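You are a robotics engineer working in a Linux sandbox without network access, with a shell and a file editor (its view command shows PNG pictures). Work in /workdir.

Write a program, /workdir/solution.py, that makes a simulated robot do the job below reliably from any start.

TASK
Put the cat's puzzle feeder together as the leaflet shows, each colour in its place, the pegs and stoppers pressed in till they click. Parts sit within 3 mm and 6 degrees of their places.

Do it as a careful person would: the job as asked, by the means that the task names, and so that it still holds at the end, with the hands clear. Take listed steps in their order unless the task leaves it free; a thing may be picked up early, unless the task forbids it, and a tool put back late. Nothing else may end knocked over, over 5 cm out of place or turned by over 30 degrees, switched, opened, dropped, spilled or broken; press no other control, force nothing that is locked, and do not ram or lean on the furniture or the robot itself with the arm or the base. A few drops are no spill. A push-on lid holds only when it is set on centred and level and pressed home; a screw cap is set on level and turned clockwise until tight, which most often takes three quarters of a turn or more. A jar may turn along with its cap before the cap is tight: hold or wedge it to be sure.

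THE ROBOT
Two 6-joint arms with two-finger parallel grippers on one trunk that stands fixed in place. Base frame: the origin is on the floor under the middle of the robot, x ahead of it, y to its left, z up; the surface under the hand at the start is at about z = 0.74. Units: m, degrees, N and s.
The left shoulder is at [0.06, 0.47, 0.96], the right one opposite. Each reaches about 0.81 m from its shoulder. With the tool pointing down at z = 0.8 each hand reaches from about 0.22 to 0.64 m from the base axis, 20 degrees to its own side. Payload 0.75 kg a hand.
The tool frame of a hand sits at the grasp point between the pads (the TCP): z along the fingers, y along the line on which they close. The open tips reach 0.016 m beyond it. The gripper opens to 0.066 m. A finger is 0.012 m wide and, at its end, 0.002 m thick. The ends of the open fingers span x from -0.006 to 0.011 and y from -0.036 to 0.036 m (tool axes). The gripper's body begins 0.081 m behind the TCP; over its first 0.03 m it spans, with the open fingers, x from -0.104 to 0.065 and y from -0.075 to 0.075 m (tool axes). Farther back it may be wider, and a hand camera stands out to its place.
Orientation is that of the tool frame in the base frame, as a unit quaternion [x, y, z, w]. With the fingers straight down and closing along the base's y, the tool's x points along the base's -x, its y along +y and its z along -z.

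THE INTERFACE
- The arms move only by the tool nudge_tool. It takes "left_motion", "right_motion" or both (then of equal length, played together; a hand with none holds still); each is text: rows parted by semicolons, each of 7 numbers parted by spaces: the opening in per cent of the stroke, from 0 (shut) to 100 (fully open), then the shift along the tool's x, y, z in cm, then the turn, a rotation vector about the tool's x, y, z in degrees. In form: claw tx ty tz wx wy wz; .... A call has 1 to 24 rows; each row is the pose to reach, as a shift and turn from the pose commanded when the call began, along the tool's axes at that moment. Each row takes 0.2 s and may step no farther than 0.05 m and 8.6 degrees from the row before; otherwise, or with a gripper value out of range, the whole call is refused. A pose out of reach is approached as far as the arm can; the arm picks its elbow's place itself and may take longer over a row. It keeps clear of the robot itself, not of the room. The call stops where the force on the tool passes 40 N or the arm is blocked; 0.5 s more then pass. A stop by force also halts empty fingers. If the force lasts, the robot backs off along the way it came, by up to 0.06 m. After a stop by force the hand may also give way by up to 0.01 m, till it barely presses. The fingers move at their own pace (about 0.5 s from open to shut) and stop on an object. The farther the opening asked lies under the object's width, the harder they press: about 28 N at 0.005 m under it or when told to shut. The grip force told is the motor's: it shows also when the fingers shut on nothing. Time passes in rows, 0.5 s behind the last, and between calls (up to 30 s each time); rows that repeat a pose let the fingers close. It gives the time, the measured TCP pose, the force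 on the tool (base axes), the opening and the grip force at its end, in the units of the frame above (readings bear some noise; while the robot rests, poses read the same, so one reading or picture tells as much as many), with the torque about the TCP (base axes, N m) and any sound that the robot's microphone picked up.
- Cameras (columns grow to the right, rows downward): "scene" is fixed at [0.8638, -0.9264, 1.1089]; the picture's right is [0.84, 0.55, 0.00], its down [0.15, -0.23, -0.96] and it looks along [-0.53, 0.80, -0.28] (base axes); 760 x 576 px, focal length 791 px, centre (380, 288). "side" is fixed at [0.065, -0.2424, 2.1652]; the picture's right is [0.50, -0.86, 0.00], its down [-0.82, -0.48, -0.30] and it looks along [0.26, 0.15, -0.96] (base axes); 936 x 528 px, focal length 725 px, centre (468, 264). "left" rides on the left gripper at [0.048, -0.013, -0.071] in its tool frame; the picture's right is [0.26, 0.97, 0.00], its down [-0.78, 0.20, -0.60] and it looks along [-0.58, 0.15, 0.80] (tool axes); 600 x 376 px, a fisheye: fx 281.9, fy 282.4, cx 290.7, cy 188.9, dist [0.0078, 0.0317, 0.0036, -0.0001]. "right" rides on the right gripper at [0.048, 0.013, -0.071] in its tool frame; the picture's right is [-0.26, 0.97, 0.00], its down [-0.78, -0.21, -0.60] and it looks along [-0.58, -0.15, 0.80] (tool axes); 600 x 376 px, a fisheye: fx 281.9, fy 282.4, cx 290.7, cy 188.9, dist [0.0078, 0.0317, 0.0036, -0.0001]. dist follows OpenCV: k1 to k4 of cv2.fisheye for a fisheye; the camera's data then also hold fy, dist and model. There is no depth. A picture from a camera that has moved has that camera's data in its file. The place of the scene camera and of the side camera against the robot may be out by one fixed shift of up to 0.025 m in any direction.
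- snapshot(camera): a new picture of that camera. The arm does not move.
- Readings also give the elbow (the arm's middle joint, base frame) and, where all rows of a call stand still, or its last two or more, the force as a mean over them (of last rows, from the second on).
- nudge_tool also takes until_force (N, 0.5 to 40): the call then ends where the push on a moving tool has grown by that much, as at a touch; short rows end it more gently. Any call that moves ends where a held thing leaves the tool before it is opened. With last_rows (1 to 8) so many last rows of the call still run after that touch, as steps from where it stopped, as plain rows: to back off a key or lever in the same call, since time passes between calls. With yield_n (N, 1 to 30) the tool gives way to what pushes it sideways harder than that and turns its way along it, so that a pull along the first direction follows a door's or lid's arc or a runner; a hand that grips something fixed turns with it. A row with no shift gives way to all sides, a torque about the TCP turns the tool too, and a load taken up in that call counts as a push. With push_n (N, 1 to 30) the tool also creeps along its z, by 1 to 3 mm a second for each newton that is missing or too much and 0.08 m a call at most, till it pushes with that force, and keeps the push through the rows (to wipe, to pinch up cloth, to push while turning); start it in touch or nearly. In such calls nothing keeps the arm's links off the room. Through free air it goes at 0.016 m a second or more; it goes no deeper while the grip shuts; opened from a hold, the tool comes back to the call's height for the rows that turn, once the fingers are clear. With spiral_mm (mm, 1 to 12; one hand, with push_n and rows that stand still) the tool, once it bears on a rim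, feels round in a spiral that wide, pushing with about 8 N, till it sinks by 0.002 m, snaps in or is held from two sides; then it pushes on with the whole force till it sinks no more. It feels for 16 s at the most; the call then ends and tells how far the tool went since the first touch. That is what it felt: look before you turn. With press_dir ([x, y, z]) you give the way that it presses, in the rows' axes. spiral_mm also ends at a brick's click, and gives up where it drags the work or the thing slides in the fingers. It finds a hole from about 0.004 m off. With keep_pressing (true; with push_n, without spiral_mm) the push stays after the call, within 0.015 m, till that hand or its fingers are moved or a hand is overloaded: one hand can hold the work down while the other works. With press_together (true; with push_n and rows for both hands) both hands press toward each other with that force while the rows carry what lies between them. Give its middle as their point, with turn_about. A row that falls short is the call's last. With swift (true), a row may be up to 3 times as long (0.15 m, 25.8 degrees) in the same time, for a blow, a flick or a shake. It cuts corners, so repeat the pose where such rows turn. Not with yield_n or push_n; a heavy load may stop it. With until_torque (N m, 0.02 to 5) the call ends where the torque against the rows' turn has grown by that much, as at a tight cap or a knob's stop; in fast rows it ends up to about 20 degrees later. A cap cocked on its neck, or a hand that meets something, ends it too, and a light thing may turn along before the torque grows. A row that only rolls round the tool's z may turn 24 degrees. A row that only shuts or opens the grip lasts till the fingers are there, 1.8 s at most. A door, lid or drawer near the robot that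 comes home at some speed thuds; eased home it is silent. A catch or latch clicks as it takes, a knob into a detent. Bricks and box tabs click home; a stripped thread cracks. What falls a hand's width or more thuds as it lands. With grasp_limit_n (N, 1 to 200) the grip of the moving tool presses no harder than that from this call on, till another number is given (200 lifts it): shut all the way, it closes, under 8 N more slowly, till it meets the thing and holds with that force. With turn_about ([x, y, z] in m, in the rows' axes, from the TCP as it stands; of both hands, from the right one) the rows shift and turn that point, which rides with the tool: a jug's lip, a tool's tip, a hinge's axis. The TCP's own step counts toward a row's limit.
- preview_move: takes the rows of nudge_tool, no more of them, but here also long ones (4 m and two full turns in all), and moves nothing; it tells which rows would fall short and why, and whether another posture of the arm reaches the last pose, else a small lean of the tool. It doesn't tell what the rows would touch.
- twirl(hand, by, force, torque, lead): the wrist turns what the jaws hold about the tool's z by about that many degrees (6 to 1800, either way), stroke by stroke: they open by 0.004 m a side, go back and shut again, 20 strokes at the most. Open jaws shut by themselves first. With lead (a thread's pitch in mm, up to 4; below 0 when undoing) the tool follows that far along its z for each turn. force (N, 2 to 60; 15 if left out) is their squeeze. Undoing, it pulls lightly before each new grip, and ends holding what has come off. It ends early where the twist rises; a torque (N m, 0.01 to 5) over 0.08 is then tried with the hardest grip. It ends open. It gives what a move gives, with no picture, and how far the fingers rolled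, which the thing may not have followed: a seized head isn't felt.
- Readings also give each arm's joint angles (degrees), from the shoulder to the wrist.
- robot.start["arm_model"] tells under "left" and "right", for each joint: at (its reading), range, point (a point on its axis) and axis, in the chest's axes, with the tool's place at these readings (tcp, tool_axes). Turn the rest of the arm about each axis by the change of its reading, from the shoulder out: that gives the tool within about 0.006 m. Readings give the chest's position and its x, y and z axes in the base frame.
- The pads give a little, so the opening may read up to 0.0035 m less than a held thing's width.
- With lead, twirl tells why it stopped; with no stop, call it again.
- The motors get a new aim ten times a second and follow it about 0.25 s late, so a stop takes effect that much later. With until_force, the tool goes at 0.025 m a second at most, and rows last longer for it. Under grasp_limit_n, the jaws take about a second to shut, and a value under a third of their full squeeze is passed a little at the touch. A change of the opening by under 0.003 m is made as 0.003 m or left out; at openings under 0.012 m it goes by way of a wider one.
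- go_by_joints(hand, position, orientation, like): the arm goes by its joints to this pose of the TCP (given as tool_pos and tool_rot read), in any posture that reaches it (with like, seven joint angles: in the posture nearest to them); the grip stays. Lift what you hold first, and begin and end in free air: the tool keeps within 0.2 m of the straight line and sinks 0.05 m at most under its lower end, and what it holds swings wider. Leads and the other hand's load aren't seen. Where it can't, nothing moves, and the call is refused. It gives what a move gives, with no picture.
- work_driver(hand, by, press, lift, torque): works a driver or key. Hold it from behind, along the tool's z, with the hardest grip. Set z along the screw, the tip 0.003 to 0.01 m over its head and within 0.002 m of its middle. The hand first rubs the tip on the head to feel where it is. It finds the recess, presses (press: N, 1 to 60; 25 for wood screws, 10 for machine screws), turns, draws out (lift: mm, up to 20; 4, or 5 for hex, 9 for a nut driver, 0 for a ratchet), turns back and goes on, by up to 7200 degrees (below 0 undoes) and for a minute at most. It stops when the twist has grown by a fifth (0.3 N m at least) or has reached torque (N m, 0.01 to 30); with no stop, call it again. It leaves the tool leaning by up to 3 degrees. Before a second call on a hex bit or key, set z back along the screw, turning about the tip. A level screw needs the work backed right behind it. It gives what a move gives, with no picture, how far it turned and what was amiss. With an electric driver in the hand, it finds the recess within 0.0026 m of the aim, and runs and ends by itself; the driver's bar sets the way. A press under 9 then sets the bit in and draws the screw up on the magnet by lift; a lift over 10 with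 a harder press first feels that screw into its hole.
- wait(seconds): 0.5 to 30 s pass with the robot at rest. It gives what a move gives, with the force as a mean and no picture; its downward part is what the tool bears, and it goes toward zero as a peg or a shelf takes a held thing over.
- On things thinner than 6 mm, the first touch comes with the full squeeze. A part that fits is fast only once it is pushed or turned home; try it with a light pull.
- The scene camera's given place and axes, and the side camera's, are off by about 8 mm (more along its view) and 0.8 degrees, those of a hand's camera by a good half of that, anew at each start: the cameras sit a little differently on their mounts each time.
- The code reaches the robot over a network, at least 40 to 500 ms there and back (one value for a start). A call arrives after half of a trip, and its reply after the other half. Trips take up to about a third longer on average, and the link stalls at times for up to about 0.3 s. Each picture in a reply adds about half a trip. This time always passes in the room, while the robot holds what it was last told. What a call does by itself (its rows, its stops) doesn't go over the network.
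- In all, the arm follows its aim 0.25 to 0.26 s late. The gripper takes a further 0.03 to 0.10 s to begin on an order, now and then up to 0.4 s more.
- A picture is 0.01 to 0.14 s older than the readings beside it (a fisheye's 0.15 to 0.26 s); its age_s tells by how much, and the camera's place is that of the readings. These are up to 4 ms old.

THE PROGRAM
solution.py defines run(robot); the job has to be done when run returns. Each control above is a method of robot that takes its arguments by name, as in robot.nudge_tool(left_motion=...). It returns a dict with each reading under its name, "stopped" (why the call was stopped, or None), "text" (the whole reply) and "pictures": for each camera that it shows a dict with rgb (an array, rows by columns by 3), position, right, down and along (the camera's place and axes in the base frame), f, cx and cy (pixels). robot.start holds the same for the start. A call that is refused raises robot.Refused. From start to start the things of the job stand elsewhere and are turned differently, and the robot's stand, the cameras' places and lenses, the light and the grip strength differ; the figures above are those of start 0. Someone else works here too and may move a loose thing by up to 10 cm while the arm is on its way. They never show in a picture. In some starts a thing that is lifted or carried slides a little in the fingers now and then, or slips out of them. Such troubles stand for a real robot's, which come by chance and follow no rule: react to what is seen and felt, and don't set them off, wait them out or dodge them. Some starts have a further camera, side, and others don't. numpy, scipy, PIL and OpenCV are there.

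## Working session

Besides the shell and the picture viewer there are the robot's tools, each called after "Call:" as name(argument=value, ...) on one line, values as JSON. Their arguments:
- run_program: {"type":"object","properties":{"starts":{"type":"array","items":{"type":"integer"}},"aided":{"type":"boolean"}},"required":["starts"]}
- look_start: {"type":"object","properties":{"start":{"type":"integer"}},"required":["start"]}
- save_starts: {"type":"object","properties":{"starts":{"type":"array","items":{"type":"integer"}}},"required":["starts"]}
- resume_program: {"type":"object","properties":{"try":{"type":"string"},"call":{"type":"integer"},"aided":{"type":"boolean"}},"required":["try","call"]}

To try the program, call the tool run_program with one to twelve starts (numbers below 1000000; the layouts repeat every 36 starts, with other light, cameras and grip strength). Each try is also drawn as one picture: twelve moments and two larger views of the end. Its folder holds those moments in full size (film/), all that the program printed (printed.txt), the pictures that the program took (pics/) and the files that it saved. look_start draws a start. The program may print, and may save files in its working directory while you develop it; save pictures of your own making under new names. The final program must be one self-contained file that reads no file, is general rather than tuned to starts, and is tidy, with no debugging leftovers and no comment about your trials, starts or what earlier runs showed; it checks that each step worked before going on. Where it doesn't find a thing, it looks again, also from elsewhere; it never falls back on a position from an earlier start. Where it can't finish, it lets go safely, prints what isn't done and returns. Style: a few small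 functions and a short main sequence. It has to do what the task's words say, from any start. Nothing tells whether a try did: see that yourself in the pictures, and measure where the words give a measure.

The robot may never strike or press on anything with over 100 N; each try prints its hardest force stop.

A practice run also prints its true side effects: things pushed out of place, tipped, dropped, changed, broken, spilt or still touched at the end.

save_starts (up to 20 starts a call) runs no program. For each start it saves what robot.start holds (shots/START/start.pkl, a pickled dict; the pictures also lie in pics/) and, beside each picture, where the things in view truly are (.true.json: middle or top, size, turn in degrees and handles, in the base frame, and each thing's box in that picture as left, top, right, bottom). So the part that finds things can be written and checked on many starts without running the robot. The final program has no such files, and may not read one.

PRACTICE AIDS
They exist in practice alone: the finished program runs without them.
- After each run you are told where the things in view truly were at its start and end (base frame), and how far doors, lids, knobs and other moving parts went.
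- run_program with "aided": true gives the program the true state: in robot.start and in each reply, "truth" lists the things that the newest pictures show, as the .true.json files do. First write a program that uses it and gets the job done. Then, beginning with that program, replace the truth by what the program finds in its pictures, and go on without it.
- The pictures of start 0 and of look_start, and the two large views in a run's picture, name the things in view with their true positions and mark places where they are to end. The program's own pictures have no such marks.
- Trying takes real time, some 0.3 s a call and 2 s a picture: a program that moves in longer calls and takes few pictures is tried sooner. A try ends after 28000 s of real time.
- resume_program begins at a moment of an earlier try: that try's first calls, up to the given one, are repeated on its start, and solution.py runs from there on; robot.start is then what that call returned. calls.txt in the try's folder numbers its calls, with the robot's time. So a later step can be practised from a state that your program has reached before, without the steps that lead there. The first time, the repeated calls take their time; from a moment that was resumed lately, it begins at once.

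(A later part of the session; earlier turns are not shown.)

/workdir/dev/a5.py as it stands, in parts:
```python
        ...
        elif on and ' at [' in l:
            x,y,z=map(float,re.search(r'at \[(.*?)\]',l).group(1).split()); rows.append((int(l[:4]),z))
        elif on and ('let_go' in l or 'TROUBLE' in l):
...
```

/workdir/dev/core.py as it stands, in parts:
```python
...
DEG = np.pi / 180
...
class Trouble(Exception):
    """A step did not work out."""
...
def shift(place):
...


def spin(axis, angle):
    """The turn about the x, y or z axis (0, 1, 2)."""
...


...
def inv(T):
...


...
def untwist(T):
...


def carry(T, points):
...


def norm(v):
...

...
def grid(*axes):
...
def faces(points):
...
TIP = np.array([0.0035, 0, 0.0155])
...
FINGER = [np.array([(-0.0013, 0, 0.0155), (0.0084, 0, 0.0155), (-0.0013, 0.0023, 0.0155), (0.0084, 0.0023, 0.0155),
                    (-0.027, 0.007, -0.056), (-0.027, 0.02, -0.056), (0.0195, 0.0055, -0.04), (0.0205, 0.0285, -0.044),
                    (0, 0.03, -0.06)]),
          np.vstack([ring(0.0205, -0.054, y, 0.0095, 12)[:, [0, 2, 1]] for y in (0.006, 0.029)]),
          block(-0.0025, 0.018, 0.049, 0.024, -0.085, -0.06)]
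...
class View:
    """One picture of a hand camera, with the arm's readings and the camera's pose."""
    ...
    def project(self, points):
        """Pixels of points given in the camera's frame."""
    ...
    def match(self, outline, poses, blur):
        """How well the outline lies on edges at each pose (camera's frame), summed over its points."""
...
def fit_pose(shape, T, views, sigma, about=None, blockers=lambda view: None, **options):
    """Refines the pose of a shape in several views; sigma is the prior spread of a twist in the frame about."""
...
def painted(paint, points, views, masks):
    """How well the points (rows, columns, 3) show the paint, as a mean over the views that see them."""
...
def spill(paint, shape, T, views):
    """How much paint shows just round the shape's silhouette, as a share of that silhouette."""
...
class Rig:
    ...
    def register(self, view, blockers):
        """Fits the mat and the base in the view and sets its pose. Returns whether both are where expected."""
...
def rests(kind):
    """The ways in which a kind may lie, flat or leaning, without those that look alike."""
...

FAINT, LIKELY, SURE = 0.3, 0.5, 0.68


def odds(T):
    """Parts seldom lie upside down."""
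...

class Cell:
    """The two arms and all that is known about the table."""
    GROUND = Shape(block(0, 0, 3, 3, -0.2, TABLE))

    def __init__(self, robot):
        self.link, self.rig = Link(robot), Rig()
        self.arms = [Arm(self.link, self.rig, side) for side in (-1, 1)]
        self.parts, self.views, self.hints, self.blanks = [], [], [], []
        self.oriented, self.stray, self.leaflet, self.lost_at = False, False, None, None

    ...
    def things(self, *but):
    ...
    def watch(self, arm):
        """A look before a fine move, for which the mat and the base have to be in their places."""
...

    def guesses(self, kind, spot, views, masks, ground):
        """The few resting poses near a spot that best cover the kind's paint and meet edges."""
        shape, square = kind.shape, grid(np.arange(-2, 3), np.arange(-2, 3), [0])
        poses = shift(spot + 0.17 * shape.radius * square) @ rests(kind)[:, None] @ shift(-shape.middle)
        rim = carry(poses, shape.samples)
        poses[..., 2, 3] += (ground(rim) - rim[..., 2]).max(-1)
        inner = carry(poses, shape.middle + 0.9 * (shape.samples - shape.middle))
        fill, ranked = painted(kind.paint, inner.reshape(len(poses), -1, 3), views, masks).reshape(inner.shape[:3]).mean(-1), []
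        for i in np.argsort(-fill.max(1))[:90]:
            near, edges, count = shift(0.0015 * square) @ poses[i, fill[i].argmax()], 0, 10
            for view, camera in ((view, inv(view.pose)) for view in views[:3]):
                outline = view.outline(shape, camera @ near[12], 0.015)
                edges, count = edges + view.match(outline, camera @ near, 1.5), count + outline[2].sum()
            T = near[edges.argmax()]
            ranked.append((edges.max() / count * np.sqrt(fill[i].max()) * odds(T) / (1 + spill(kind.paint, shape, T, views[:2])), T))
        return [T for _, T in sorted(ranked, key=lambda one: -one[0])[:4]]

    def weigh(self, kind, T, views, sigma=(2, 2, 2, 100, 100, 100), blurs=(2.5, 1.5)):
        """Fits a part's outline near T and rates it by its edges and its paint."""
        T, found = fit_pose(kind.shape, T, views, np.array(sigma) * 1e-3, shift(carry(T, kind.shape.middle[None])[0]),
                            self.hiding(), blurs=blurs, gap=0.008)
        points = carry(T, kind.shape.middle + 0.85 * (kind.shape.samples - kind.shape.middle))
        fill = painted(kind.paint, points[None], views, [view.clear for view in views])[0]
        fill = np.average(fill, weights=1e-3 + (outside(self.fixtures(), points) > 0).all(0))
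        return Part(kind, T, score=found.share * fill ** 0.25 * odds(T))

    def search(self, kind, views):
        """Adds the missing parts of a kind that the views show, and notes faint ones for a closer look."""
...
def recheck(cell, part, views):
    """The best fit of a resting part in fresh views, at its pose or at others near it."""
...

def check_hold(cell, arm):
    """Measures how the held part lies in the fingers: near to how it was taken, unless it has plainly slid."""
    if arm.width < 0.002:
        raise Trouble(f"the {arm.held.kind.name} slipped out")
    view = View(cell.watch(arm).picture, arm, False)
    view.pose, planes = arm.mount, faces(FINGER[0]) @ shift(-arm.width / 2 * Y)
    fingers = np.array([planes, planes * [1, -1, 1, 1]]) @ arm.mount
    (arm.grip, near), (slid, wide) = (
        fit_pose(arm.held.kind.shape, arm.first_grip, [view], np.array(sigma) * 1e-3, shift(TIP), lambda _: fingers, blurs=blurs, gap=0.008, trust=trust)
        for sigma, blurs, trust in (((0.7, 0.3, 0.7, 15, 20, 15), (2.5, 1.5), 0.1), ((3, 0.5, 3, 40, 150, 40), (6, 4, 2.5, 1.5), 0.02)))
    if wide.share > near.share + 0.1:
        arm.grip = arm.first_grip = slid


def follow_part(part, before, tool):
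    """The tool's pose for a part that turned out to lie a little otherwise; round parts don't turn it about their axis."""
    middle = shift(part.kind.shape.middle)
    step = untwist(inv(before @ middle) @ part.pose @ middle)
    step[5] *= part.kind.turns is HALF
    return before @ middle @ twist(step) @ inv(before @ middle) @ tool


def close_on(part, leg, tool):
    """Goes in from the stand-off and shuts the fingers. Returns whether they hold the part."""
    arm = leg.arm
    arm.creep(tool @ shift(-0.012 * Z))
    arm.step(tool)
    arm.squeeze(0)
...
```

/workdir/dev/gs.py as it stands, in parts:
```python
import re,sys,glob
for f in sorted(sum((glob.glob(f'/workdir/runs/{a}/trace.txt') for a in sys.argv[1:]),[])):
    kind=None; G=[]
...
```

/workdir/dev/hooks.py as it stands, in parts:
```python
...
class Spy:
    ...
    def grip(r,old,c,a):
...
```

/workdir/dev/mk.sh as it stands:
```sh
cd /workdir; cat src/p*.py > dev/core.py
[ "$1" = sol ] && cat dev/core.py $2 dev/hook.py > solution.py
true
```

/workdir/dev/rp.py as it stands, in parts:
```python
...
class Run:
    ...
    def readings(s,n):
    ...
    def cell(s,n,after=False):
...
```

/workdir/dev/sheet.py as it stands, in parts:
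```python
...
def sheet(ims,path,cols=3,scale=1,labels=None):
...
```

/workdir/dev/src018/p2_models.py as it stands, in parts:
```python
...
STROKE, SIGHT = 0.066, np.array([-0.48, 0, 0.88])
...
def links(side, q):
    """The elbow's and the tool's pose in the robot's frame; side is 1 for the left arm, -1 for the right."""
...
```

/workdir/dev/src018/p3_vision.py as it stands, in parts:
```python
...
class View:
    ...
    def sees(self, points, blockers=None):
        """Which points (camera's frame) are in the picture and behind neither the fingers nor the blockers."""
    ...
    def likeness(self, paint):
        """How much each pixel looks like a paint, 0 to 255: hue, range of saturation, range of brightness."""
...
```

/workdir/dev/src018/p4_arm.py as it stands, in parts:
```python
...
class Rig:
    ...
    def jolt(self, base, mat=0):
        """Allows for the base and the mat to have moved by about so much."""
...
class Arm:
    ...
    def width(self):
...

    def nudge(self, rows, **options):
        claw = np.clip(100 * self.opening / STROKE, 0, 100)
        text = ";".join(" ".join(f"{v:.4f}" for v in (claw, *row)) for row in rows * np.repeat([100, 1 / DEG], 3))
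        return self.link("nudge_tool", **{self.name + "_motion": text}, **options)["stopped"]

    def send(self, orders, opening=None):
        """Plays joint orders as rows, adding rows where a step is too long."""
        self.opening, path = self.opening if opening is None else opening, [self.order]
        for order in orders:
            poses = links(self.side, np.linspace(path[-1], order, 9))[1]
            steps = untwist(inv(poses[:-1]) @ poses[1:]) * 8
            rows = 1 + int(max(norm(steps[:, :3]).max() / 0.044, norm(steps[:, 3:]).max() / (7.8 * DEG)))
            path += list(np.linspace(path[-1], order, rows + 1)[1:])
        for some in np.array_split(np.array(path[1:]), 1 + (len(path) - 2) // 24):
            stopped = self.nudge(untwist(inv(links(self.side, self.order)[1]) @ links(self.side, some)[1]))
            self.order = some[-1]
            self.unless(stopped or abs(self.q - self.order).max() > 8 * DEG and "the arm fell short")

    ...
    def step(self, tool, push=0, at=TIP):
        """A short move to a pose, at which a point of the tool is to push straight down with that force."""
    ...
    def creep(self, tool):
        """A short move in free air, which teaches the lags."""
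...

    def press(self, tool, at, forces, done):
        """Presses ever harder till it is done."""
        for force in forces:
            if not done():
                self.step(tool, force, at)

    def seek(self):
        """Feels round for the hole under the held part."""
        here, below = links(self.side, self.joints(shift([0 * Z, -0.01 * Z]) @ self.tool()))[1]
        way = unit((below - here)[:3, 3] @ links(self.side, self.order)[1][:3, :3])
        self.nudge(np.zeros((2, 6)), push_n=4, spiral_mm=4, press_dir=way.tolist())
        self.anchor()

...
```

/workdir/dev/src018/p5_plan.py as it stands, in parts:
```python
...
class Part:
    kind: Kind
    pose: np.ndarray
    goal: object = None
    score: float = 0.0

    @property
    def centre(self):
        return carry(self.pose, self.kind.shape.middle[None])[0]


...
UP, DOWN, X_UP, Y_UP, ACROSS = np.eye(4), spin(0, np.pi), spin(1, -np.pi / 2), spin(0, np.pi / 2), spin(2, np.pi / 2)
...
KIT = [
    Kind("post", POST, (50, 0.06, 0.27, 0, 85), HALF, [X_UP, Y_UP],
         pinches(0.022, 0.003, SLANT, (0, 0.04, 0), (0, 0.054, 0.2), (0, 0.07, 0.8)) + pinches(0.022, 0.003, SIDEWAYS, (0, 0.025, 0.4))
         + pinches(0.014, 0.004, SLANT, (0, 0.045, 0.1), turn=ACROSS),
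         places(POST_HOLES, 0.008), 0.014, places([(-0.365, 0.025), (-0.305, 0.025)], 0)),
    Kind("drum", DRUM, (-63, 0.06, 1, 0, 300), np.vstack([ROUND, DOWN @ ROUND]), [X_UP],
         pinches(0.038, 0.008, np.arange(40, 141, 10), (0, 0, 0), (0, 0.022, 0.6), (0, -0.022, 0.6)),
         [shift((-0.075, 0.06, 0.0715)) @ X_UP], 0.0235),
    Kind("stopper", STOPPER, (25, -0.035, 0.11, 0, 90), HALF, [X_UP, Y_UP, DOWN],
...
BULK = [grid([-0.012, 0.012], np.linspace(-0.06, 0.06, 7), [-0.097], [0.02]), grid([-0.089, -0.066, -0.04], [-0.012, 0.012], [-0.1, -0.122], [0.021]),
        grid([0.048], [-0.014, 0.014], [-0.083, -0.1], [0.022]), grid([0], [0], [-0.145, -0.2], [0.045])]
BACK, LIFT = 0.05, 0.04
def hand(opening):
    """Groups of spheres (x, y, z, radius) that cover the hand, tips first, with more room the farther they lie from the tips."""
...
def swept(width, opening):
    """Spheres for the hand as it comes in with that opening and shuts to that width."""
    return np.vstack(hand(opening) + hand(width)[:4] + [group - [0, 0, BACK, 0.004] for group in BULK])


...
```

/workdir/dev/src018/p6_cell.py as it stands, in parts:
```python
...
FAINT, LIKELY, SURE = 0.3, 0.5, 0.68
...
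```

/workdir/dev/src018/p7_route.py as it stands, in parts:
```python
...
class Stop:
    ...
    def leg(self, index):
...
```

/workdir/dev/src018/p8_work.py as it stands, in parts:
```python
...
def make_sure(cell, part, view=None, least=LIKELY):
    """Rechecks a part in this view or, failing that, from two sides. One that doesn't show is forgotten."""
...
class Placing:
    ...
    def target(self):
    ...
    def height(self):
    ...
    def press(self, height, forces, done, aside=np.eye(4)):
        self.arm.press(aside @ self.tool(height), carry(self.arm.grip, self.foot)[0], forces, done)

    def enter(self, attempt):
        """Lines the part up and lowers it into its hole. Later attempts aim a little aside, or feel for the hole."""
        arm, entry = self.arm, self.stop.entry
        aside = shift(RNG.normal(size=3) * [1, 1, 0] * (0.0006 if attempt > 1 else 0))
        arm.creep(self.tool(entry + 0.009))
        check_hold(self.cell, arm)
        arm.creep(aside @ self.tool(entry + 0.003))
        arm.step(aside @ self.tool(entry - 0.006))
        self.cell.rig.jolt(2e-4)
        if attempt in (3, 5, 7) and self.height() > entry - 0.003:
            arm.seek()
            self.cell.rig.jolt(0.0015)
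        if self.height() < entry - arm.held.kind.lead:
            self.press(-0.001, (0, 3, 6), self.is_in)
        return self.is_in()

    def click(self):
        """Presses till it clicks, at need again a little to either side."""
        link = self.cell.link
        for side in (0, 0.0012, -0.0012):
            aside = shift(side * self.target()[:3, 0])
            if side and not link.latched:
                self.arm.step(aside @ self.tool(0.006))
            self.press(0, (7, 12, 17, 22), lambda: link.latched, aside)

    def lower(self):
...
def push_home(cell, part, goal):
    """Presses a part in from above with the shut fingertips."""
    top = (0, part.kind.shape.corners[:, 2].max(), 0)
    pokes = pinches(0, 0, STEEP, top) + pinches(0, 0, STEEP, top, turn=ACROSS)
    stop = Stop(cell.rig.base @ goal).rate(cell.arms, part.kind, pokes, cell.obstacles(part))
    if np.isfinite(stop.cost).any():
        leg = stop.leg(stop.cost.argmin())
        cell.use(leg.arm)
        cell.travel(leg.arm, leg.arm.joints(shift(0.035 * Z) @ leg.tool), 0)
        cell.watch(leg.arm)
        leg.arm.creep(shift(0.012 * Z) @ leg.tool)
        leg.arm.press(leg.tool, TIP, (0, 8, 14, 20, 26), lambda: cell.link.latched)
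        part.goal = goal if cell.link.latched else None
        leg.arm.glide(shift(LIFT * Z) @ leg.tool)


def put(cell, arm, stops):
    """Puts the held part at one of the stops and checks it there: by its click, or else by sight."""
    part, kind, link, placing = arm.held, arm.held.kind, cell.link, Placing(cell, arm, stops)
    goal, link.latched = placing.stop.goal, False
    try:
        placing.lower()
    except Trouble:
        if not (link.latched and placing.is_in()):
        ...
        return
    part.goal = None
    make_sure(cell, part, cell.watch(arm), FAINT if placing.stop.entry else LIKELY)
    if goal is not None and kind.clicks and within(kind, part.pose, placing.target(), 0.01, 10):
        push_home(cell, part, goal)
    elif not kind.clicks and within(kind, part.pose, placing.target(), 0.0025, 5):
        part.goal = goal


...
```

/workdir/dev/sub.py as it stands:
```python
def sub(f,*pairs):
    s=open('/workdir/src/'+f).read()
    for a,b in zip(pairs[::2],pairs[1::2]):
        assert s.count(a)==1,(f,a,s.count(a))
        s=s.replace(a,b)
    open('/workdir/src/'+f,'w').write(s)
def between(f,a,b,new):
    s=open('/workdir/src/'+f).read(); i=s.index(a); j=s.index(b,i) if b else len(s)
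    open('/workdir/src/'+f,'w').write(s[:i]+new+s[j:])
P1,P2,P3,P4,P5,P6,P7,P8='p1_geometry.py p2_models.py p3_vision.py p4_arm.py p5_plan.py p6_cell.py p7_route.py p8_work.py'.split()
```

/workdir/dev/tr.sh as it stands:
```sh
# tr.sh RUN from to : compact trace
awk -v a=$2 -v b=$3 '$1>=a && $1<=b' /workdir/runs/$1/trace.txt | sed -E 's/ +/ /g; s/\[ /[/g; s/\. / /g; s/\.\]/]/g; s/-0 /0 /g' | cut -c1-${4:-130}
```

```bash
cd /workdir/dev; export OMP_NUM_THREADS=1 OPENBLAS_NUM_THREADS=1; cp core.py core018.py; cat > e.py <<'E'
from sub import *
between(P6,'    def guesses(self','    def weigh(self','''    def guesses(self, kind, spot, views, masks, ground):
        """The likeliest resting poses near a spot."""
        shape = kind.shape
        poses = shift(spot + 0.17 * shape.radius * SQUARE) @ rests(kind)[:, None] @ shift(-shape.middle)
        rim = carry(poses, shape.samples)
        poses[..., 2, 3] += (ground(rim) - rim[..., 2]).max(-1)
        return likeliest(kind, poses, SQUARE, views, masks)

''')
sub(P6,'''class Cell:
''','''def likeliest(kind, poses, plane, views, masks):
    """The few poses that best cover the kind's paint and meet edges: one from each row at most, moved a little in the plane."""
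    shape, ranked = kind.shape, []
    inner = carry(poses, shape.middle + 0.9 * (shape.samples - shape.middle))
    fill = painted(kind.paint, inner.reshape(len(poses), -1, 3), views, masks).reshape(inner.shape[:3]).mean(-1)
    for i in np.argsort(-fill.max(1))[:90]:
        near, edges, count = shift(0.0015 * plane) @ poses[i, fill[i].argmax()], 0, 10
        for view, camera in ((view, inv(view.pose)) for view in views[:3]):
            outline = view.outline(shape, camera @ near[12], 0.015)
            edges, count = edges + view.match(outline, camera @ near, 1.5), count + outline[2].sum()
        T = near[edges.argmax()]
        ranked.append((edges.max() / count * np.sqrt(fill[i].max()) * odds(T) / (1 + spill(kind.paint, shape, T, views[:2])), T))
    return [T for _, T in sorted(ranked, key=lambda one: -one[0])[:4]]


class Cell:
''','''FAINT, LIKELY, SURE = 0.3, 0.5, 0.68
''','''FAINT, LIKELY, SURE = 0.3, 0.5, 0.68
SQUARE = grid(np.arange(-2, 3), np.arange(-2, 3), [0])
''')
between(P8,'def check_hold','def follow_part','''def check_hold(cell, arm):
    """Measures how the held part lies in the fingers: near to how it was taken, unless it has plainly slid or swung."""
    def measure(T, sigma=(0.7, 0.3, 0.7, 15, 20, 15), blurs=(2.5, 1.5), trust=0.1):
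        T, found = fit_pose(kind.shape, T, [bare], np.array(sigma) * 1e-3, tips, lambda _: hiding, blurs=blurs, gap=0.008, trust=trust)
        return found.share / (1 + spill(kind.paint, kind.shape, T, [view])), found.share, T

    if arm.width < 0.002:
        raise Trouble(f"the {arm.held.kind.name} slipped out")
    view, kind, planes = cell.watch(arm), arm.held.kind, faces(FINGER[0]) @ shift(-arm.width / 2 * Y)
    bare, tool = View(view.picture, arm, False), view.pose @ inv(arm.mount)
    tips, before, bare.pose = tool @ shift(TIP), tool @ arm.first_grip, view.pose
    hiding = np.array([planes, planes * [1, -1, 1, 1]]) @ arm.mount
    rating, share, T = measure(before)
    others = [measure(before, (3, 0.5, 3, 40, 150, 40), (6, 4, 2.5, 1.5), 0.02)]
    if share < 0.7:
        plane = SQUARE @ tool[:3, [0, 2, 1]].T
        swings = shift(0.002 * plane) @ (tips @ spin(1, np.arange(-45, 46, 3) * DEG) @ inv(tips) @ before)[:, None]
        others += [measure(swing, (1.5, 0.3, 1.5, 15, 50, 15)) for swing in likeliest(kind, swings, plane, [view], [view.clear])]
    best = max(others, key=lambda one: one[0])
    DEBUG.update(locals())
    if best[0] > rating + 0.1 and best[1] > 0.5:
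        T, arm.first_grip = best[2], inv(tool) @ best[2]
    arm.grip = inv(tool) @ T
DEBUG={}


''')
E
python e.py; sh mk.sh; cat > a7.py <<'E'
"replays check_hold over carries: a7.py RUN:planN ..."
from rp import *
import sys,time
ims=[];lab=[]
def crop(v,shape,Ts):
    im=cv2.resize((255*(v.rgb/255)**.6).astype(np.uint8),None,fx=2,fy=2,interpolation=cv2.INTER_CUBIC)
    for T,col in zip(Ts,((255,0,255),(0,255,0))):
        C=inv(v.pose)@T
        for u in (v.project(carry(C,v.outline(shape,C,.012)[0]))+.5)*2-.5: cv2.circle(im,tuple(int(x) for x in u),1,col,-1)
    return cv2.getRectSubPix(im,(300,400),tuple(map(float,(v.project(carry(C,shape.middle[None]))[0]+.5)*2)))
def carries(R):
    L=open(R.dir+'/trace.txt').read().split('\n'); cur=None
    for l in L:
        if l[5:10]=='plan ': cur=dict(n=int(l[:4]),at=np.array(re.search(r'\[(.*?)\]',l).group(1).split(),float)/1e3,checks=[],grips=[],closed=None,two='>' in l)
        elif cur is None: pass
        elif 'recheck' in l and not cur['closed']: cur['checks'].append(int(l[:4]))
        elif ' closed ' in l and not cur['closed']: cur['closed']=int(l[:4])
        elif '  grip ' in l: cur['grips'].append((int(l[:4]),re.search(r'grip (\d+/\d+)',l)[1],l.split('slid ')[1][:5]))
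        elif 'let_go' in l or 'passed' in l:
            if cur['grips']: yield cur
            cur=None
def replay(R,k,verbose):
    c=R.cell(k['n']); p=min(c.parts,key=lambda p:norm(p.centre-k['at'])); n=max(s for s in R.snaps if s<k['closed']); v=R.view(c,n); c.rig.register(v,c.things()); arm=v.arm
    b=recheck(c,p,[v])
    if b.score>.5: p.pose=b.pose
    c.link.readings=R.readings(k['closed']); g=inv(arm.tool())@p.pose
    ys=carry(g,p.kind.shape.corners)[:,1]; g=shift(-(ys.max()+ys.min())/2*Y*(abs(ys.max()+ys.min())<.012))@g
    arm.grip=arm.first_grip=g; arm.held=p
    for n,old,slid in k['grips'][:8]:
        v=R.view(c,n); c.rig.register(v,c.things()); c.watch=lambda a:v; g0=arm.first_grip; t=time.time(); check_hold(c,arm); D=core.DEBUG
        d=untwist(shift(-TIP)@arm.grip@inv(g0)@shift(TIP))*np.repeat([1e3,57.3],3); moved=arm.first_grip is not g0
        if verbose or moved and (abs(d[4])>4 or norm(d[:3])>3.5):
            print(R.dir[-3:],n,p.kind.name,'old',old,slid,'near %.2f %.2f'%(D['rating'],D['share']),'others',' '.join('%.2f/%.2f'%o[:2] for o in D['others']),'MOVED'*moved,d.round(1),'%.1fs'%(time.time()-t),flush=True)
            if moved or verbose>1: ims.append(crop(v,p.kind.shape,[D['tool']@g0,D['tool']@arm.grip])); lab.append('%s %d'%(R.dir[-3:],n))
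for a in sys.argv[2:]:
    name,_,ns=a.partition(':'); R=Run(name)
    for k in carries(R):
        if not ns or any(k['n']<=int(x)<=k['grips'][-1][0] for x in ns.split(',')): replay(R,k,int(sys.argv[1]))
if ims: sheet(ims,'/workdir/pics/a%s.png'%os.environ.get('O',''),6,labels=lab)
E
sed -i '2a import os' a7.py; python a7.py 1 018_start287:917,616,479,360 018_start274:613 016_start219:433 018_start276:853
```

```text
287 354 short peg old 10/62 0.24  near 0.15 0.15 others 0.37/0.37 0.53/0.54 0.64/0.65 0.52/0.52 0.62/0.62 MOVED [-3.5  0.1 -0.1  0.2  3.5  0.1] 0.1s
287 357 short peg old 33/65 0.00  near 0.45 0.48 others 0.50/0.54 0.40/0.44 0.43/0.47 0.59/0.63 0.48/0.52 MOVED [-0.5 -0.   0.9  0.  -3.2  0. ] 0.1s
287 360 short peg old 36/65 0.03  near 0.51 0.55 others 0.51/0.55 0.58/0.63 0.46/0.51 0.49/0.54 0.39/0.42  [ 0.1 -0.   0.1 -0.   0.2  0. ] 0.1s
287 373 short peg old 33/61 0.12  near 0.34 0.36 others 0.62/0.67 0.68/0.74 0.71/0.77 0.45/0.49 0.39/0.43 MOVED [ 0.1 -0.   0.7  0.1  4.4  0.1] 0.1s
287 380 short peg old 38/59 0.03  near 0.65 0.70 others 0.67/0.72  [ 0.  -0.  -0.   0.1 -0.2  0.1] 0.0s
287 387 short peg old 42/59 0.02  near 0.65 0.70 others 0.65/0.70  [-0.  -0.  -0.1  0.  -0.3  0. ] 0.0s
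287 403 short peg old 40/59 0.12  near 0.71 0.77 others 0.71/0.77  [ 0.2 -0.   0.1 -0.   0.2 -0. ] 0.0s
287 410 short peg old 48/58 0.04  near 0.67 0.72 others 0.68/0.74  [-0.1 -0.  -0.1  0.  -0.4  0. ] 0.0s
287 473 short peg old 66/91 0.10  near 0.63 0.69 others 0.70/0.77 0.63/0.68 0.71/0.78 0.63/0.69 0.70/0.77  [ 0.3 -0.   0.2  0.1  0.1 -0.1] 0.1s
287 476 short peg old 68/90 -0.01 near 0.70 0.71 others 0.70/0.70  [ 0.2 -0.1  0.2  0.1  0.1 -0.2] 0.0s
287 479 short peg old 13/91 0.01  near 0.13 0.14 others 0.12/0.12 0.28/0.28 0.26/0.26 0.23/0.23 0.21/0.22  [ 0.2 -0.   0.2  0.  -0.  -0. ] 0.1s
287 486 short peg old 14/91 -0.01 near 0.15 0.15 others 0.13/0.14 0.29/0.29 0.24/0.24 0.15/0.15 0.13/0.13  [ 0.2 -0.   0.1  0.  -0.  -0. ] 0.1s
287 493 short peg old 16/91 -0.04 near 0.15 0.15 others 0.16/0.16 0.26/0.26 0.28/0.28 0.24/0.24 0.16/0.16  [ 0.2  0.   0.1  0.  -0.  -0. ] 0.1s
287 500 short peg old 17/91 -0.03 near 0.18 0.18 others 0.13/0.13 0.32/0.32 0.27/0.27 0.25/0.25 0.21/0.21  [ 0.1 -0.   0.1  0.  -0.  -0. ] 0.1s
287 516 short peg old 10/85 0.13  near 0.13 0.13 others 0.24/0.24 0.28/0.28 0.34/0.34 0.28/0.29 0.30/0.30  [-0.1 -0.  -0.1  0.   0.  -0. ] 0.1s
287 529 short peg old 20/89 0.00  near 0.03 0.03 others 0.22/0.22 0.31/0.32 0.29/0.29 0.28/0.28 0.23/0.24  [-0.1  0.  -0.1 -0.   0.   0. ] 0.1s
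287 597 short peg old 59/61 -0.03 near 0.74 0.88 others 0.74/0.88  [-0.   0.  -0.   0.1  0.2  0.1] 0.0s
287 600 short peg old 59/62 0.03  near 0.76 0.85 others 0.81/0.91  [-0.   0.  -0.   0.1  0.1  0.1] 0.0s
287 603 short peg old 60/61 0.02  near 0.85 0.92 others 0.85/0.92  [-0.   0.   0.   0.1  0.2  0. ] 0.0s
287 616 short peg old 35/62 -0.02 near 0.47 0.52 others 0.46/0.52 0.63/0.68 0.84/0.91 0.66/0.72 0.51/0.55 MOVED [-0.2  0.  -0.9  0.1 -8.5  0.1] 0.1s
287 623 short peg old 32/63 -0.00 near 0.84 0.91 others 0.84/0.91  [ 0.   0.  -0.   0.1  0.   0. ] 0.0s
287 630 short peg old 35/63 0.00  near 0.86 0.93 others 0.86/0.93  [ 0.  0. -0.  0. -0.  0.] 0.0s
287 640 short peg old 18/62 0.13  near 0.67 0.73 others 0.73/0.79  [ 0.   0.  -0.2  0.  -0.4 -0. ] 0.0s
287 647 short peg old 34/62 0.03  near 0.60 0.65 others 0.69/0.74 0.63/0.68 0.60/0.64 0.63/0.68 0.48/0.52  [ 0.1  0.  -0.2 -0.  -0.4 -0. ] 0.1s
287 917 fence old 58/113 -0.05 near 0.25 0.43 others 0.29/0.48 0.43/0.83 0.46/0.87 0.41/0.80 0.45/0.84 MOVED [ 3.5  0.1  5.6 -0.2 14.3  0.2] 0.1s
287 919 fence old 40/108 0.02  near 0.72 0.73 others 0.73/0.74  [ 0.1 -0.   0.1  0.   0.1 -0.4] 0.0s
287 922 fence old 32/108 0.03  near 0.51 0.51 others 0.45/0.46 0.51/0.52 0.31/0.32 0.48/0.48 0.43/0.44  [-0.1  0.  -0.  -0.4 -0.2  0.1] 0.1s
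287 929 fence old 42/102 0.03  near 0.68 0.69 others 0.72/0.72 0.70/0.70 0.63/0.63 0.56/0.56 0.49/0.52  [-0.1 -0.1 -0.   0.3 -0.1 -0.2] 0.1s
287 936 fence old 26/107 -0.01 near 0.84 0.84 others 0.80/0.80  [ 0.   0.   0.1 -0.3 -0.  -0.2] 0.0s
287 943 fence old 31/105 0.04  near 0.86 0.86 others 0.80/0.80  [-0.  -0.   0.1  0.1 -0.1 -0.2] 0.0s
287 953 fence old 30/106 0.02  near 0.77 0.78 others 0.71/0.71  [-0.1 -0.1 -0.1  0.2 -0.2 -0.3] 0.0s
287 960 fence old 39/107 -0.00 near 0.81 0.82 others 0.69/0.70  [-0.1 -0.1  0.   0.2 -0.  -0.3] 0.0s
219 431 short peg old 70/87 0.03  near 0.64 0.76 others 0.66/0.79  [ 0.2  0.   0.2 -0.  -0.2  0. ] 0.0s
219 433 short peg old 40/87 -0.04 near 0.44 0.44 others 0.41/0.42 0.50/0.51 0.49/0.49 0.43/0.43 0.53/0.53  [ 0.3  0.1  0.2 -0.  -0.1  0.1] 0.1s
219 436 short peg old 25/87 0.00  near 0.27 0.27 others 0.28/0.28 0.25/0.25 0.27/0.27 0.22/0.22 0.29/0.29  [ 0.2  0.   0.1 -0.  -0.   0.1] 0.1s
219 443 short peg old 28/87 -0.02 near 0.30 0.30 others 0.30/0.30 0.24/0.24 0.23/0.23 0.26/0.26 0.28/0.28  [ 0.2  0.   0.1  0.  -0.   0. ] 0.1s
219 450 short peg old 35/87 -0.22 near 0.35 0.35 others 0.20/0.20 0.36/0.36 0.27/0.27 0.31/0.31 0.33/0.33  [ 0.3  0.   0.1  0.  -0.   0. ] 0.1s
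219 457 short peg old 32/86 -0.09 near 0.35 0.35 others 0.34/0.34 0.27/0.27 0.25/0.26 0.30/0.30 0.28/0.28  [ 0.3  0.1  0.1  0.  -0.   0. ] 0.1s
276 822 short peg old 18/87 0.34  near 0.10 0.21 others 0.25/0.53 0.32/0.67 0.31/0.66 0.33/0.71 0.17/0.36 MOVED [ 0.3  0.   1.   0.  -5.8  0. ] 0.1s
276 824 short peg old 75/87 -0.01 near 0.72 0.74 others 0.73/0.75  [-0.1  0.1  0.1  0.   0.1  0.1] 0.0s
276 827 short peg old 45/91 -0.18 near 0.38 0.38 others 0.39/0.40 0.29/0.29 0.30/0.30 0.35/0.35 0.26/0.26  [-0.   0.1  0.  -0.   0.   0.1] 0.1s
276 840 short peg old 33/90 -0.01 near 0.27 0.27 others 0.31/0.31 0.41/0.41 0.43/0.43 0.28/0.28 0.19/0.19  [-0.2  0.1 -0.1 -0.   0.1  0.1] 0.1s
276 853 short peg old 28/89 -0.01 near 0.26 0.26 others 0.22/0.22 0.19/0.19 0.15/0.15 0.25/0.26 0.30/0.30  [-0.4  0.  -0.2  0.   0.1 -0. ] 0.1s
276 866 short peg old 26/87 -0.07 near 0.19 0.19 others 0.14/0.14 0.29/0.29 0.14/0.14 0.24/0.24 0.25/0.25  [-0.2  0.  -0.1  0.   0.1 -0. ] 0.1s
276 882 short peg old 20/90 -0.09 near 0.13 0.13 others 0.18/0.18 0.28/0.28 0.27/0.28 0.31/0.31 0.31/0.31  [-0.2 -0.  -0.1  0.   0.1 -0. ] 0.1s
276 895 short peg old 12/89 -0.00 near 0.12 0.12 others 0.12/0.12 0.33/0.34 0.21/0.21 0.36/0.37 0.08/0.08  [-0.1 -0.  -0.1 -0.   0.  -0. ] 0.1s
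```

```bash
cd /workdir/dev; export OMP_NUM_THREADS=1 OPENBLAS_NUM_THREADS=1; cat > e.py <<'E'
from sub import *
between(P8,'def check_hold','def follow_part','''def check_hold(cell, arm):
    """Measures how the held part lies in the fingers: near to how it was taken, unless it has plainly slid or swung."""
    def measure(T, sigma, blurs=(2.5, 1.5), trust=0.1):
        T, found = fit_pose(kind.shape, T, [bare], np.array(sigma) * 1e-3, tips, lambda _: fingers, blurs=blurs, gap=0.008, trust=trust)
        return found.share, inv(tool) @ T

    if arm.width < 0.002:
        raise Trouble(f"the {arm.held.kind.name} slipped out")
    view, kind, planes = cell.watch(arm), arm.held.kind, faces(FINGER[0]) @ shift(-arm.width / 2 * Y)
    bare, tool, fingers = View(view.picture, arm, False), view.pose @ inv(arm.mount), np.array([planes, planes * [1, -1, 1, 1]]) @ arm.mount
    bare.pose, tips, before, plane = view.pose, tool @ shift(TIP), tool @ arm.first_grip, SQUARE @ tool[:3, [0, 2, 1]].T
    swings = shift(0.002 * plane) @ (tips @ spin(1, np.arange(-45, 46, 3) * DEG) @ inv(tips) @ before)[:, None]
    near, arm.grip = measure(before, (0.7, 0.3, 0.7, 15, 20, 15))
    others = [measure(T, (1.5, 0.3, 1.5, 15, 50, 15)) for T in likeliest(kind, swings, plane, [view], [view.clear])]
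    share, slid = max(others + [measure(before, (3, 0.5, 3, 40, 150, 40), (6, 4, 2.5, 1.5), 0.02)], key=lambda one: one[0])
    DEBUG.update(locals())
    if share > max(near + 0.1, 0.5):
        arm.grip = arm.first_grip = slid
DEBUG={}


''')
E
python e.py; sh mk.sh; sed -i "s/'near %.2f %.2f'%(D\['rating'\],D\['share'\]),'others',' '.join('%.2f\/%.2f'%o\[:2\] for o in D\['others'\])/'near %.2f best %.2f'%(D['near'],D['share'])/" a7.py
(O=1 timeout 550 python a7.py 0 018_start253 018_start254 018_start267 018_start274 > o1.txt 2>&1 &) ; O=2 timeout 550 python a7.py 0 018_start280 018_start282 018_start287 018_start276 > o2.txt 2>&1; sleep 20; cat o1.txt o2.txt
```

```text
253 138 stopper old 29/54 0.25  near 0.49 best 0.85 MOVED [-2.6 -0.   7.2  0.  29.5 -0. ] 0.1s
254 150 drum old 32/194 0.50  near 0.19 best 0.82 MOVED [ -2.3   0.   -1.   -0.  -19.8  -0.1] 0.1s
254 178 drum old 115/165 0.02  near 0.29 best 0.68 MOVED [-3.3  0.1 -2.3  0.7 -3.   1.5] 0.1s
254 256 stopper old 35/48 -0.58 near 0.65 best 0.85 MOVED [-1.3 -0.   4.8  0.  21.5 -0. ] 0.1s
254 288 stopper old 37/93 0.12  near 0.39 best 0.52 MOVED [-1.2 -0.  -0.5 -0.1  5.9  0.1] 0.1s
267 174 stopper old 28/75 0.24  near 0.34 best 0.82 MOVED [-1.7  0.   3.4 -0.1 -5.   0.2] 0.1s
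267 196 stopper old 17/37 0.19  near 0.41 best 0.75 MOVED [-0.3  0.   1.9 -0.  20.8  0. ] 0.1s
267 368 tall peg old 15/70 0.45  near 0.18 best 0.72 MOVED [-0.  -0.2 -0.6 -0.1  5.5 -0. ] 0.1s
274 205 stopper old 10/48 -0.19 near 0.20 best 0.73 MOVED [-3.7  0.   6.9 -0.   8.8  0. ] 0.1s
274 404 tall peg old 10/66 0.55  near 0.17 best 0.64 MOVED [-0.8 -0.  -0.4 -0.1  8.4 -0. ] 0.1s
280 682 post old 77/121 0.14  near 0.49 best 0.75 MOVED [-1.4 -0.  -4.  -0.  -2.4  0.3] 0.1s
280 1052 tall peg old 35/63 0.17  near 0.49 best 0.69 MOVED [ 0.5 -0.1  0.6 -0.1  8.8 -0.1] 0.1s
280 1080 tall peg old 34/66 0.20  near 0.46 best 0.69 MOVED [1.  0.1 1.1 0.1 8.8 0. ] 0.1s
282 171 stopper old 31/56 0.28  near 0.53 best 0.85 MOVED [-3.1  0.1  3.8 -0.1 -2.7 -0.2] 0.1s
282 176 stopper old 41/55 -0.01 near 0.67 best 0.81 MOVED [-2.9 -0.   5.8  0.  28.3  0. ] 0.1s
282 346 short peg old 36/57 0.19  near 0.56 best 0.83 MOVED [ 0.7  0.  -0.9  0.  12.2  0. ] 0.1s
282 488 short peg old 23/53 0.05  near 0.39 best 0.69 MOVED [ 1.5 -0.1 -1.9 -0.1 14.8 -0. ] 0.1s
282 491 short peg old 14/52 0.28  near 0.66 best 0.84 MOVED [ -1.5   0.1  -1.3   0.1 -13.6   0. ] 0.1s
287 373 short peg old 33/61 0.12  near 0.36 best 0.78 MOVED [ 0.  -0.1  0.7  0.1  4.4  0.1] 0.1s
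287 616 short peg old 35/62 -0.02 near 0.52 best 0.91 MOVED [-0.2  0.  -0.9  0.1 -8.5  0. ] 0.1s
287 733 short peg old 24/64 0.32  near 0.36 best 0.69 MOVED [-1.1 -0.1  4.8  0.1 -0.6  0.2] 0.1s
287 917 fence old 58/113 -0.05 near 0.50 best 0.89 MOVED [ 4.   0.   6.9 -0.2 12.8  0.1] 0.1s
287 922 fence old 32/108 0.03  near 0.49 best 0.61 MOVED [ 3.8  0.1  4.1 -0.4 -5.6 -0. ] 0.1s
287 943 fence old 31/105 0.04  near 0.71 best 0.82 MOVED [-4.4 -0.  -0.9 -0.2  6.7 -0. ] 0.1s
287 1135 fence old 85/137 0.06  near 0.60 best 0.71 MOVED [-0.3  0.   1.3 -0.1 -7.9 -0.8] 0.1s
287 1160 fence old 71/138 0.00  near 0.48 best 0.73 MOVED [-0.5 -0.1  4.3  0.1  0.6 -0.1] 0.1s
287 1222 well old 120/181 0.00  near 0.65 best 0.75 MOVED [ 1.1 -0.1 -1.1 -0.2  4.6 -0.1] 0.1s
287 1317 blue cover old 58/126 0.09  near 0.22 best 0.55 MOVED [-2.9 -0.1  3.1  0.2 15.   0.1] 0.1s
276 631 stopper old 7/26 0.22  near 0.23 best 0.52 MOVED [-2.3 -0.   0.9 -0.  -5.9  0. ] 0.1s
276 750 tall peg old 32/69 0.29  near 0.43 best 0.76 MOVED [ 0.4 -0.   0.3  0.   4.8  0. ] 0.1s
276 822 short peg old 18/87 0.34  near 0.21 best 0.70 MOVED [ 0.3  0.   1.   0.  -5.8  0. ] 0.1s
```

```bash
cd /workdir/dev; export OMP_NUM_THREADS=1 OPENBLAS_NUM_THREADS=1; cat > e.py <<'E'
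from sub import *
between(P8,'def check_hold','def follow_part','''def check_hold(cell, arm, wary=False):
    """Measures how the held part lies in the fingers: near to how it was taken, unless it has plainly slid.
    A wary check also tries whether it has swung far round between them."""
    def measure(T, sigma, blurs=(2.5, 1.5), trust=0.1):
        T, found = fit_pose(kind.shape, T, [bare], np.array(sigma) * 1e-3, tips, lambda _: fingers, blurs=blurs, gap=0.008, trust=trust)
        return found.share, inv(tool) @ T

    if arm.width < 0.002:
        raise Trouble(f"the {arm.held.kind.name} slipped out")
    view, kind, planes = cell.watch(arm), arm.held.kind, faces(FINGER[0]) @ shift(-arm.width / 2 * Y)
    bare, tool, fingers = View(view.picture, arm, False), view.pose @ inv(arm.mount), np.array([planes, planes * [1, -1, 1, 1]]) @ arm.mount
    bare.pose, tips, before, plane = view.pose, tool @ shift(TIP), tool @ arm.first_grip, SQUARE @ tool[:3, [0, 2, 1]].T
    near, arm.grip = measure(before, (0.7, 0.3, 0.7, 15, 20, 15))
    others = [measure(before, (3, 0.5, 3, 40, 150, 40), (6, 4, 2.5, 1.5), 0.02)]
    if wary and near < 0.7:
        swings = shift(0.002 * plane) @ (tips @ spin(1, np.arange(-45, 46, 3) * DEG) @ inv(tips) @ before)[:, None]
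        others += [measure(T, (1.5, 0.3, 1.5, 15, 50, 15)) for T in likeliest(kind, swings, plane, [view], [view.clear])]
    share, slid = max(others, key=lambda one: one[0])
    if share > max(near + 0.1, 0.65 if wary else 0.35):
        arm.grip = arm.first_grip = slid


''')
sub(P8,'''        self.arm.press(aside @ self.tool(height), carry(self.arm.grip, self.foot)[0], forces, done)
''','''        """Presses ever harder till it is done. A push aims only a little lower, or the soft arm would swerve."""
        for force in forces:
            if not done():
                level = max(height, self.height() - 0.003) if force else height
                self.arm.step(aside @ self.tool(level), force, carry(self.arm.grip, self.foot)[0])
''','''        check_hold(self.cell, arm)
        arm.creep(aside''','''        check_hold(self.cell, arm, attempt > 1)
        arm.creep(aside''',
'''            self.press(-0.001, (0, 3, 6), self.is_in)
''','''            self.press(-0.001, (4, 8, 13) if arm.held.kind.clicks else (0, 6, 10), self.is_in)
''','''        link = self.cell.link
        for side in (0, 0.0012, -0.0012):
            aside = shift(side * self.target()[:3, 0])
            if side and not link.latched:
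                self.arm.step(aside @ self.tool(0.006))
            self.press(0, (7, 12, 17, 22), lambda: link.latched, aside)
''','''        def done():
            return self.cell.link.latched or self.height() < -0.005

        for side in (0, 0.0012, -0.0012):
            aside = shift(side * self.target()[:3, 0])
            if side and not done():
                self.arm.step(aside @ self.tool(0.006))
            self.press(0, (8, 13, 18, 24), done, aside)
''','''        leg.arm.press(leg.tool, TIP, (0, 8, 14, 20, 26), lambda: cell.link.latched)
''','''        for force in (0, 8, 14, 20, 26):
            if not cell.link.latched:
                leg.arm.step(leg.tool, force)
''','''    part.goal = None
    make_sure(cell, part, cell.watch(arm), FAINT if placing.stop.entry else LIKELY)
''','''    part.goal, leeway = None, 1 + 0.3 * min(part.fittings, 2)
    part.fittings += goal is not None
    make_sure(cell, part, cell.watch(arm), FAINT if placing.stop.entry else LIKELY)
''','placing.target(), 0.0025, 5)','placing.target(), 0.0025 * leeway, 5 * leeway)',
'''            check_hold(cell, arm)
            put(cell, arm, chart''','''            check_hold(cell, arm, True)
            put(cell, arm, chart''')
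between(P4,'    def press(self','    def seek','')
sub(P4,'''    def nudge(self, rows, **options):
        claw = np.clip(100 * self.opening / STROKE, 0, 100)
        text = ";".join(" ".join(f"{v:.4f}" for v in (claw, *row)) for row in rows * np.repeat([100, 1 / DEG], 3))
''','''    def nudge(self, openings, rows, **options):
        rows = np.c_[np.clip(100 * openings / STROKE, 0, 100), rows * np.repeat([100, 1 / DEG], 3)]
        text = ";".join(" ".join(f"{v:.4f}" for v in row) for row in rows)
''','''        """Plays joint orders as rows, adding rows where a step is too long."""
        self.opening, path = self.opening if opening is None else opening, [self.order]
''','''        """Plays joint orders as rows, adding rows where a step is too long. The opening changes half way."""
        before, self.opening, path = self.opening, self.opening if opening is None else opening, [self.order]
''','''        for some in np.array_split(np.array(path[1:]), 1 + (len(path) - 2) // 24):
            stopped = self.nudge(untwist(inv(links(self.side, self.order)[1]) @ links(self.side, some)[1]))
            self.order = some[-1]
''','''        path, openings = np.array(path), np.where(np.arange(len(path)) < 0.4 * (len(path) - 2), before, self.opening)
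        for some in np.array_split(np.arange(1, len(path)), 1 + (len(path) - 2) // 24):
            stopped = self.nudge(openings[some], untwist(inv(links(self.side, self.order)[1]) @ links(self.side, path[some])[1]))
            self.order = path[some[-1]]
''','self.nudge(np.zeros((2, 6)), push_n','self.nudge(np.full(2, self.opening), np.zeros((2, 6)), push_n')
sub(P5,'''    score: float = 0.0
''','''    score: float = 0.0
    fittings: int = 0
''','0.06, 0.0715)) @ X_UP], 0.0235)','0.06, 0.072)) @ X_UP], 0.023)',
'''    """Spheres for the hand as it comes in with that opening and shuts to that width."""
    return np.vstack(hand(opening) + hand(width)[:4] + [group - [0, 0, BACK, 0.004] for group in BULK])''',
'''    """Spheres for the hand as it comes in with that opening and shuts to that width, with nothing else deep in its jaws."""
    jaws = grid([-0.016, 0, 0.016], [0], [-0.034, -0.048], [0.005])
    return np.vstack(hand(opening) + hand(width)[:4] + [jaws] + [group - [0, 0, BACK, 0.004] for group in BULK])''')
E
python e.py; sh mk.sh; sh tr.sh 018_start276 0 100 170 | grep -v "look\|ROUTE"; sh tr.sh 018_start280 0 140 200| grep -v "look\|ROUTE"; sh tr.sh 018_start280 803 960 200| grep -v "look\|ROUTE\| at "
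```

```text
 35 survey 14 po79 po70 fe77 fe75 fe71 dr71 re80 ye78 bl59 ta79 ta73 ta70 sh90 sh84 sh71 we89 we86 we78 st73 st63 missing [] hints 0
 39 recheck 0.49 [2.3 2.7]
 39 TROUBLE the blue cover isn't where it was
 39 recover
 43 survey 4 po79 po70 fe77 fe75 fe71 dr71 re80 ye78 ta79 ta73 ta70 sh90 sh84 sh71 we89 we86 we78 st73 st63 bl50 missing [] hints 0
 48 recheck 0.72 [1.7 4.8]
 53 recheck 0.43 [1.9 3.6]
 53 TROUBLE the blue cover isn't where it was
 53 recover
 57 survey 4 po79 po70 fe77 fe75 fe71 dr71 re80 ye78 ta79 ta73 ta70 sh90 sh84 sh71 we89 we86 we78 st73 st68 missing ['blue cover'] hints 1
 82 survey 16 po79 po70 fe77 fe75 fe71 dr71 re80 ye78 ta79 ta73 ta70 sh90 sh84 sh71 we89 we86 we78 st73 st68 missing ['blue cover'] hints 1
 84 survey 17 po79 po70 fe77 fe75 fe71 dr71 re80 ye78 ta79 ta73 ta70 sh90 sh84 sh71 we89 we86 we78 st73 st68 bl52 missing [] hints 0
 88 recheck 0.46 [1.8 4.6]
 88 TROUBLE the blue cover isn't where it was
 88 recover
 92 survey 4 po79 po70 fe77 fe75 fe71 dr71 re80 ye78 ta79 ta73 ta70 sh90 sh84 sh71 we89 we86 we78 st73 st68 missing ['blue cover'] hints 1
 35 survey 14 po75 po75 fe80 fe79 fe73 dr66 re77 ye80 bl84 ta88 ta85 ta78 sh84 sh83 sh83 we72 we69 we66 st66 missing ['stopper'] hints 0
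 56 survey 24 po75 po75 fe80 fe79 fe73 dr66 re77 ye80 bl84 ta88 ta85 ta78 sh84 sh83 sh83 we72 we69 we66 st66 missing ['stopper'] hints 0
 81 survey 36 po75 po75 fe80 fe79 fe73 dr66 re77 ye80 bl84 ta88 ta85 ta78 sh84 sh83 sh83 we72 we69 we66 st66 missing ['stopper'] hints 0
 85 recheck 0.65 [3.8 1.5]
 89 recheck 0.79 [1.2 0.6]
 93 recheck 0.67 [1.7 2.4]
 118 survey 41 po75 po75 fe80 fe79 fe73 re77 ye80 bl84 ta88 ta85 ta78 sh84 sh83 sh83 we72 we69 dr68 we68 st68 missing ['stopper'] hints 0
 139 survey 41 po75 po75 fe80 fe79 fe73 re77 ye80 bl84 ta88 ta85 ta78 sh84 sh83 sh83 we72 we69 dr68 we68 st68 missing ['stopper'] hints 0
 803 DONE stopper 56
 803 ===== stopper [-15 60 93]
 829 survey 12 fe80 fe79 fe73 re77 ye80 bl84 ta88 ta85 ta78 sh84 sh83 sh83 we72 we69 we68 missing ['stopper'] hints 1
 831 survey 13 fe80 fe79 fe73 re77 ye80 bl84 ta88 ta85 ta78 sh84 sh83 sh83 we72 we69 we68 missing ['stopper'] hints 1
 854 survey 23 fe80 fe79 fe73 re77 ye80 bl84 ta88 ta85 ta78 sh84 sh83 sh83 we72 we69 we68 missing ['stopper'] hints 1
 856 survey 24 fe80 fe79 fe73 re77 ye80 bl84 ta88 ta85 ta78 sh84 sh83 sh83 we72 we69 we68 missing ['stopper'] hints 1
 882 survey 36 fe80 fe79 fe73 re77 ye80 bl84 ta88 ta85 ta78 sh84 sh83 sh83 we72 we69 we68 missing ['stopper'] hints 1
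 884 survey 37 fe80 fe79 fe73 re77 ye80 bl84 ta88 ta85 ta78 sh84 sh83 sh83 we72 we69 we68 missing ['stopper'] hints 1
 884 TROUBLE no stopper was found
 884 recover
 909 survey 41 fe80 fe79 fe73 re77 ye80 bl84 ta88 ta85 ta78 sh84 sh83 sh83 we72 we69 we68 missing ['stopper'] hints 1
 911 survey 41 fe80 fe79 fe73 re77 ye80 bl84 ta88 ta85 ta78 sh84 sh83 sh83 we72 we69 we68 st52 missing [] hints 0
 916 recheck 0.65 [5.2 175.4]
 916 plan stopper [-140.6 -93.3 4.2] up [1 0 0.1] left w21 o37 lean 5 c0.0 doubt 0.4 (False,)
 919 recheck 0.65 [2.9 5.3]
 924 closed w21.1 miss [0.5 0.5 1 -0.1 0 0 ]
 926 grip 51/78 w21.1 [0.7 0.1 0.2 -0.1 0 0.2] slid 0.03 reg 253/286
 926 place spot [-109 -30 6.8] cost 0.7 rest 6.1 lean 0 q [50 59 49 2 73 -42]
 928 grip 55/78 w21.1 [0 0.1 0 0.1 0 0 ] slid 0.10 reg 150/165
 934 let_go w21.1
 937 recheck 0.64 [1.8 0.9]
 937 plan stopper [-108.2 -29.6 6.8] up [1 0 -0] right w21 o37 lean 30 c0.0 doubt 0.4 (False,)
 940 recheck 0.58 [0.4 1.9]
 945 closed w20.9 miss [1.6 -0.8 0.4 0.1 0.3 -0.2]
 947 grip 35/56 w20.9 [-0.4 0 -0.2 0.1 0 -0.1] slid 0.03 reg 218/246
 947 place GOAL [100.4 -1.1 93 ] cost 2.3 rest 0.0 lean -60 q [58 29 114 -93 50 -42]
 950 grip 49/57 w20.9 [0.1 0 0.2 0 0 -0.1] slid -0.02 reg 351/358
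 953 grip 36/56 w20.9 [0 0 0 0 -0.1 0.1] slid -0.01 reg 355/360
```

```bash
cd /workdir/dev; export OMP_NUM_THREADS=1 OPENBLAS_NUM_THREADS=1; cat > a8.py <<'E'
from rp import *
ims=[];lab=[]
for name,at,kind,hi,n0 in (('018_start280',(-.1406,-.0933,.007),KIT[2],82,620),('018_start276',None,KIT[9],90,1313),('018_start254',(-.3675,-.0431,.007),KIT[2],200,192)):
    R=Run(name); c=R.cell(n0)
    if at is None: at=[p for p in c.parts if p.kind is kind][0].centre
    at=np.array(at); V=[]; c.rig.jolt(.01,.003)
    for n in R.snaps:
        if n>hi: break
        v=R.view(c,n); p=carry(inv(v.pose),at[None])
        if v.sees(p)[0] and norm(p)[0]<.36: V.append((norm(p)[0]**2/p[0,2],n,v))
    for _,n,v in sorted(V,key=lambda a:a[0])[:6]:
        c.rig.register(v,c.things()); u=v.project(carry(inv(v.pose),at[None]))[0]
        im=cv2.getRectSubPix(v.rgb,(60,60),tuple(map(float,u))); lk=cv2.getRectSubPix(v.likeness(kind.paint),(60,60),tuple(map(float,u)))
        ims.append(np.vstack([cv2.resize(im,(240,240),interpolation=cv2.INTER_CUBIC),cv2.resize(np.dstack([lk]*3),(240,120))])); lab.append('%s %d'%(name[-3:],n))
        print(name[-3:],n,(im[28:33,28:33].mean((0,1))*v.arm.gains).round(),'around',(np.median(im.reshape(-1,3),0)*v.arm.gains).round())
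sheet(ims,'/workdir/pics/a.png',6,labels=lab)
E
python a8.py
```

```text
280 66 [58. 57. 56.] around [66. 70. 68.]
280 12 [50. 50. 50.] around [68. 75. 73.]
280 14 [54. 54. 52.] around [66. 72. 70.]
280 10 [51. 51. 51.] around [75. 80. 79.]
280 22 [44. 44. 44.] around [82. 89. 90.]Traceback (most recent call last):
  File "/workdir/dev/a8.py", line 5, in <module>
    if at is None: at=[p for p in c.parts if p.kind is kind][0].centre
                      ~~~~~~~~~~~~~~~~~~~~~~~~~~~~~~~~~~~~~~^^^
IndexError: list index out of range
```

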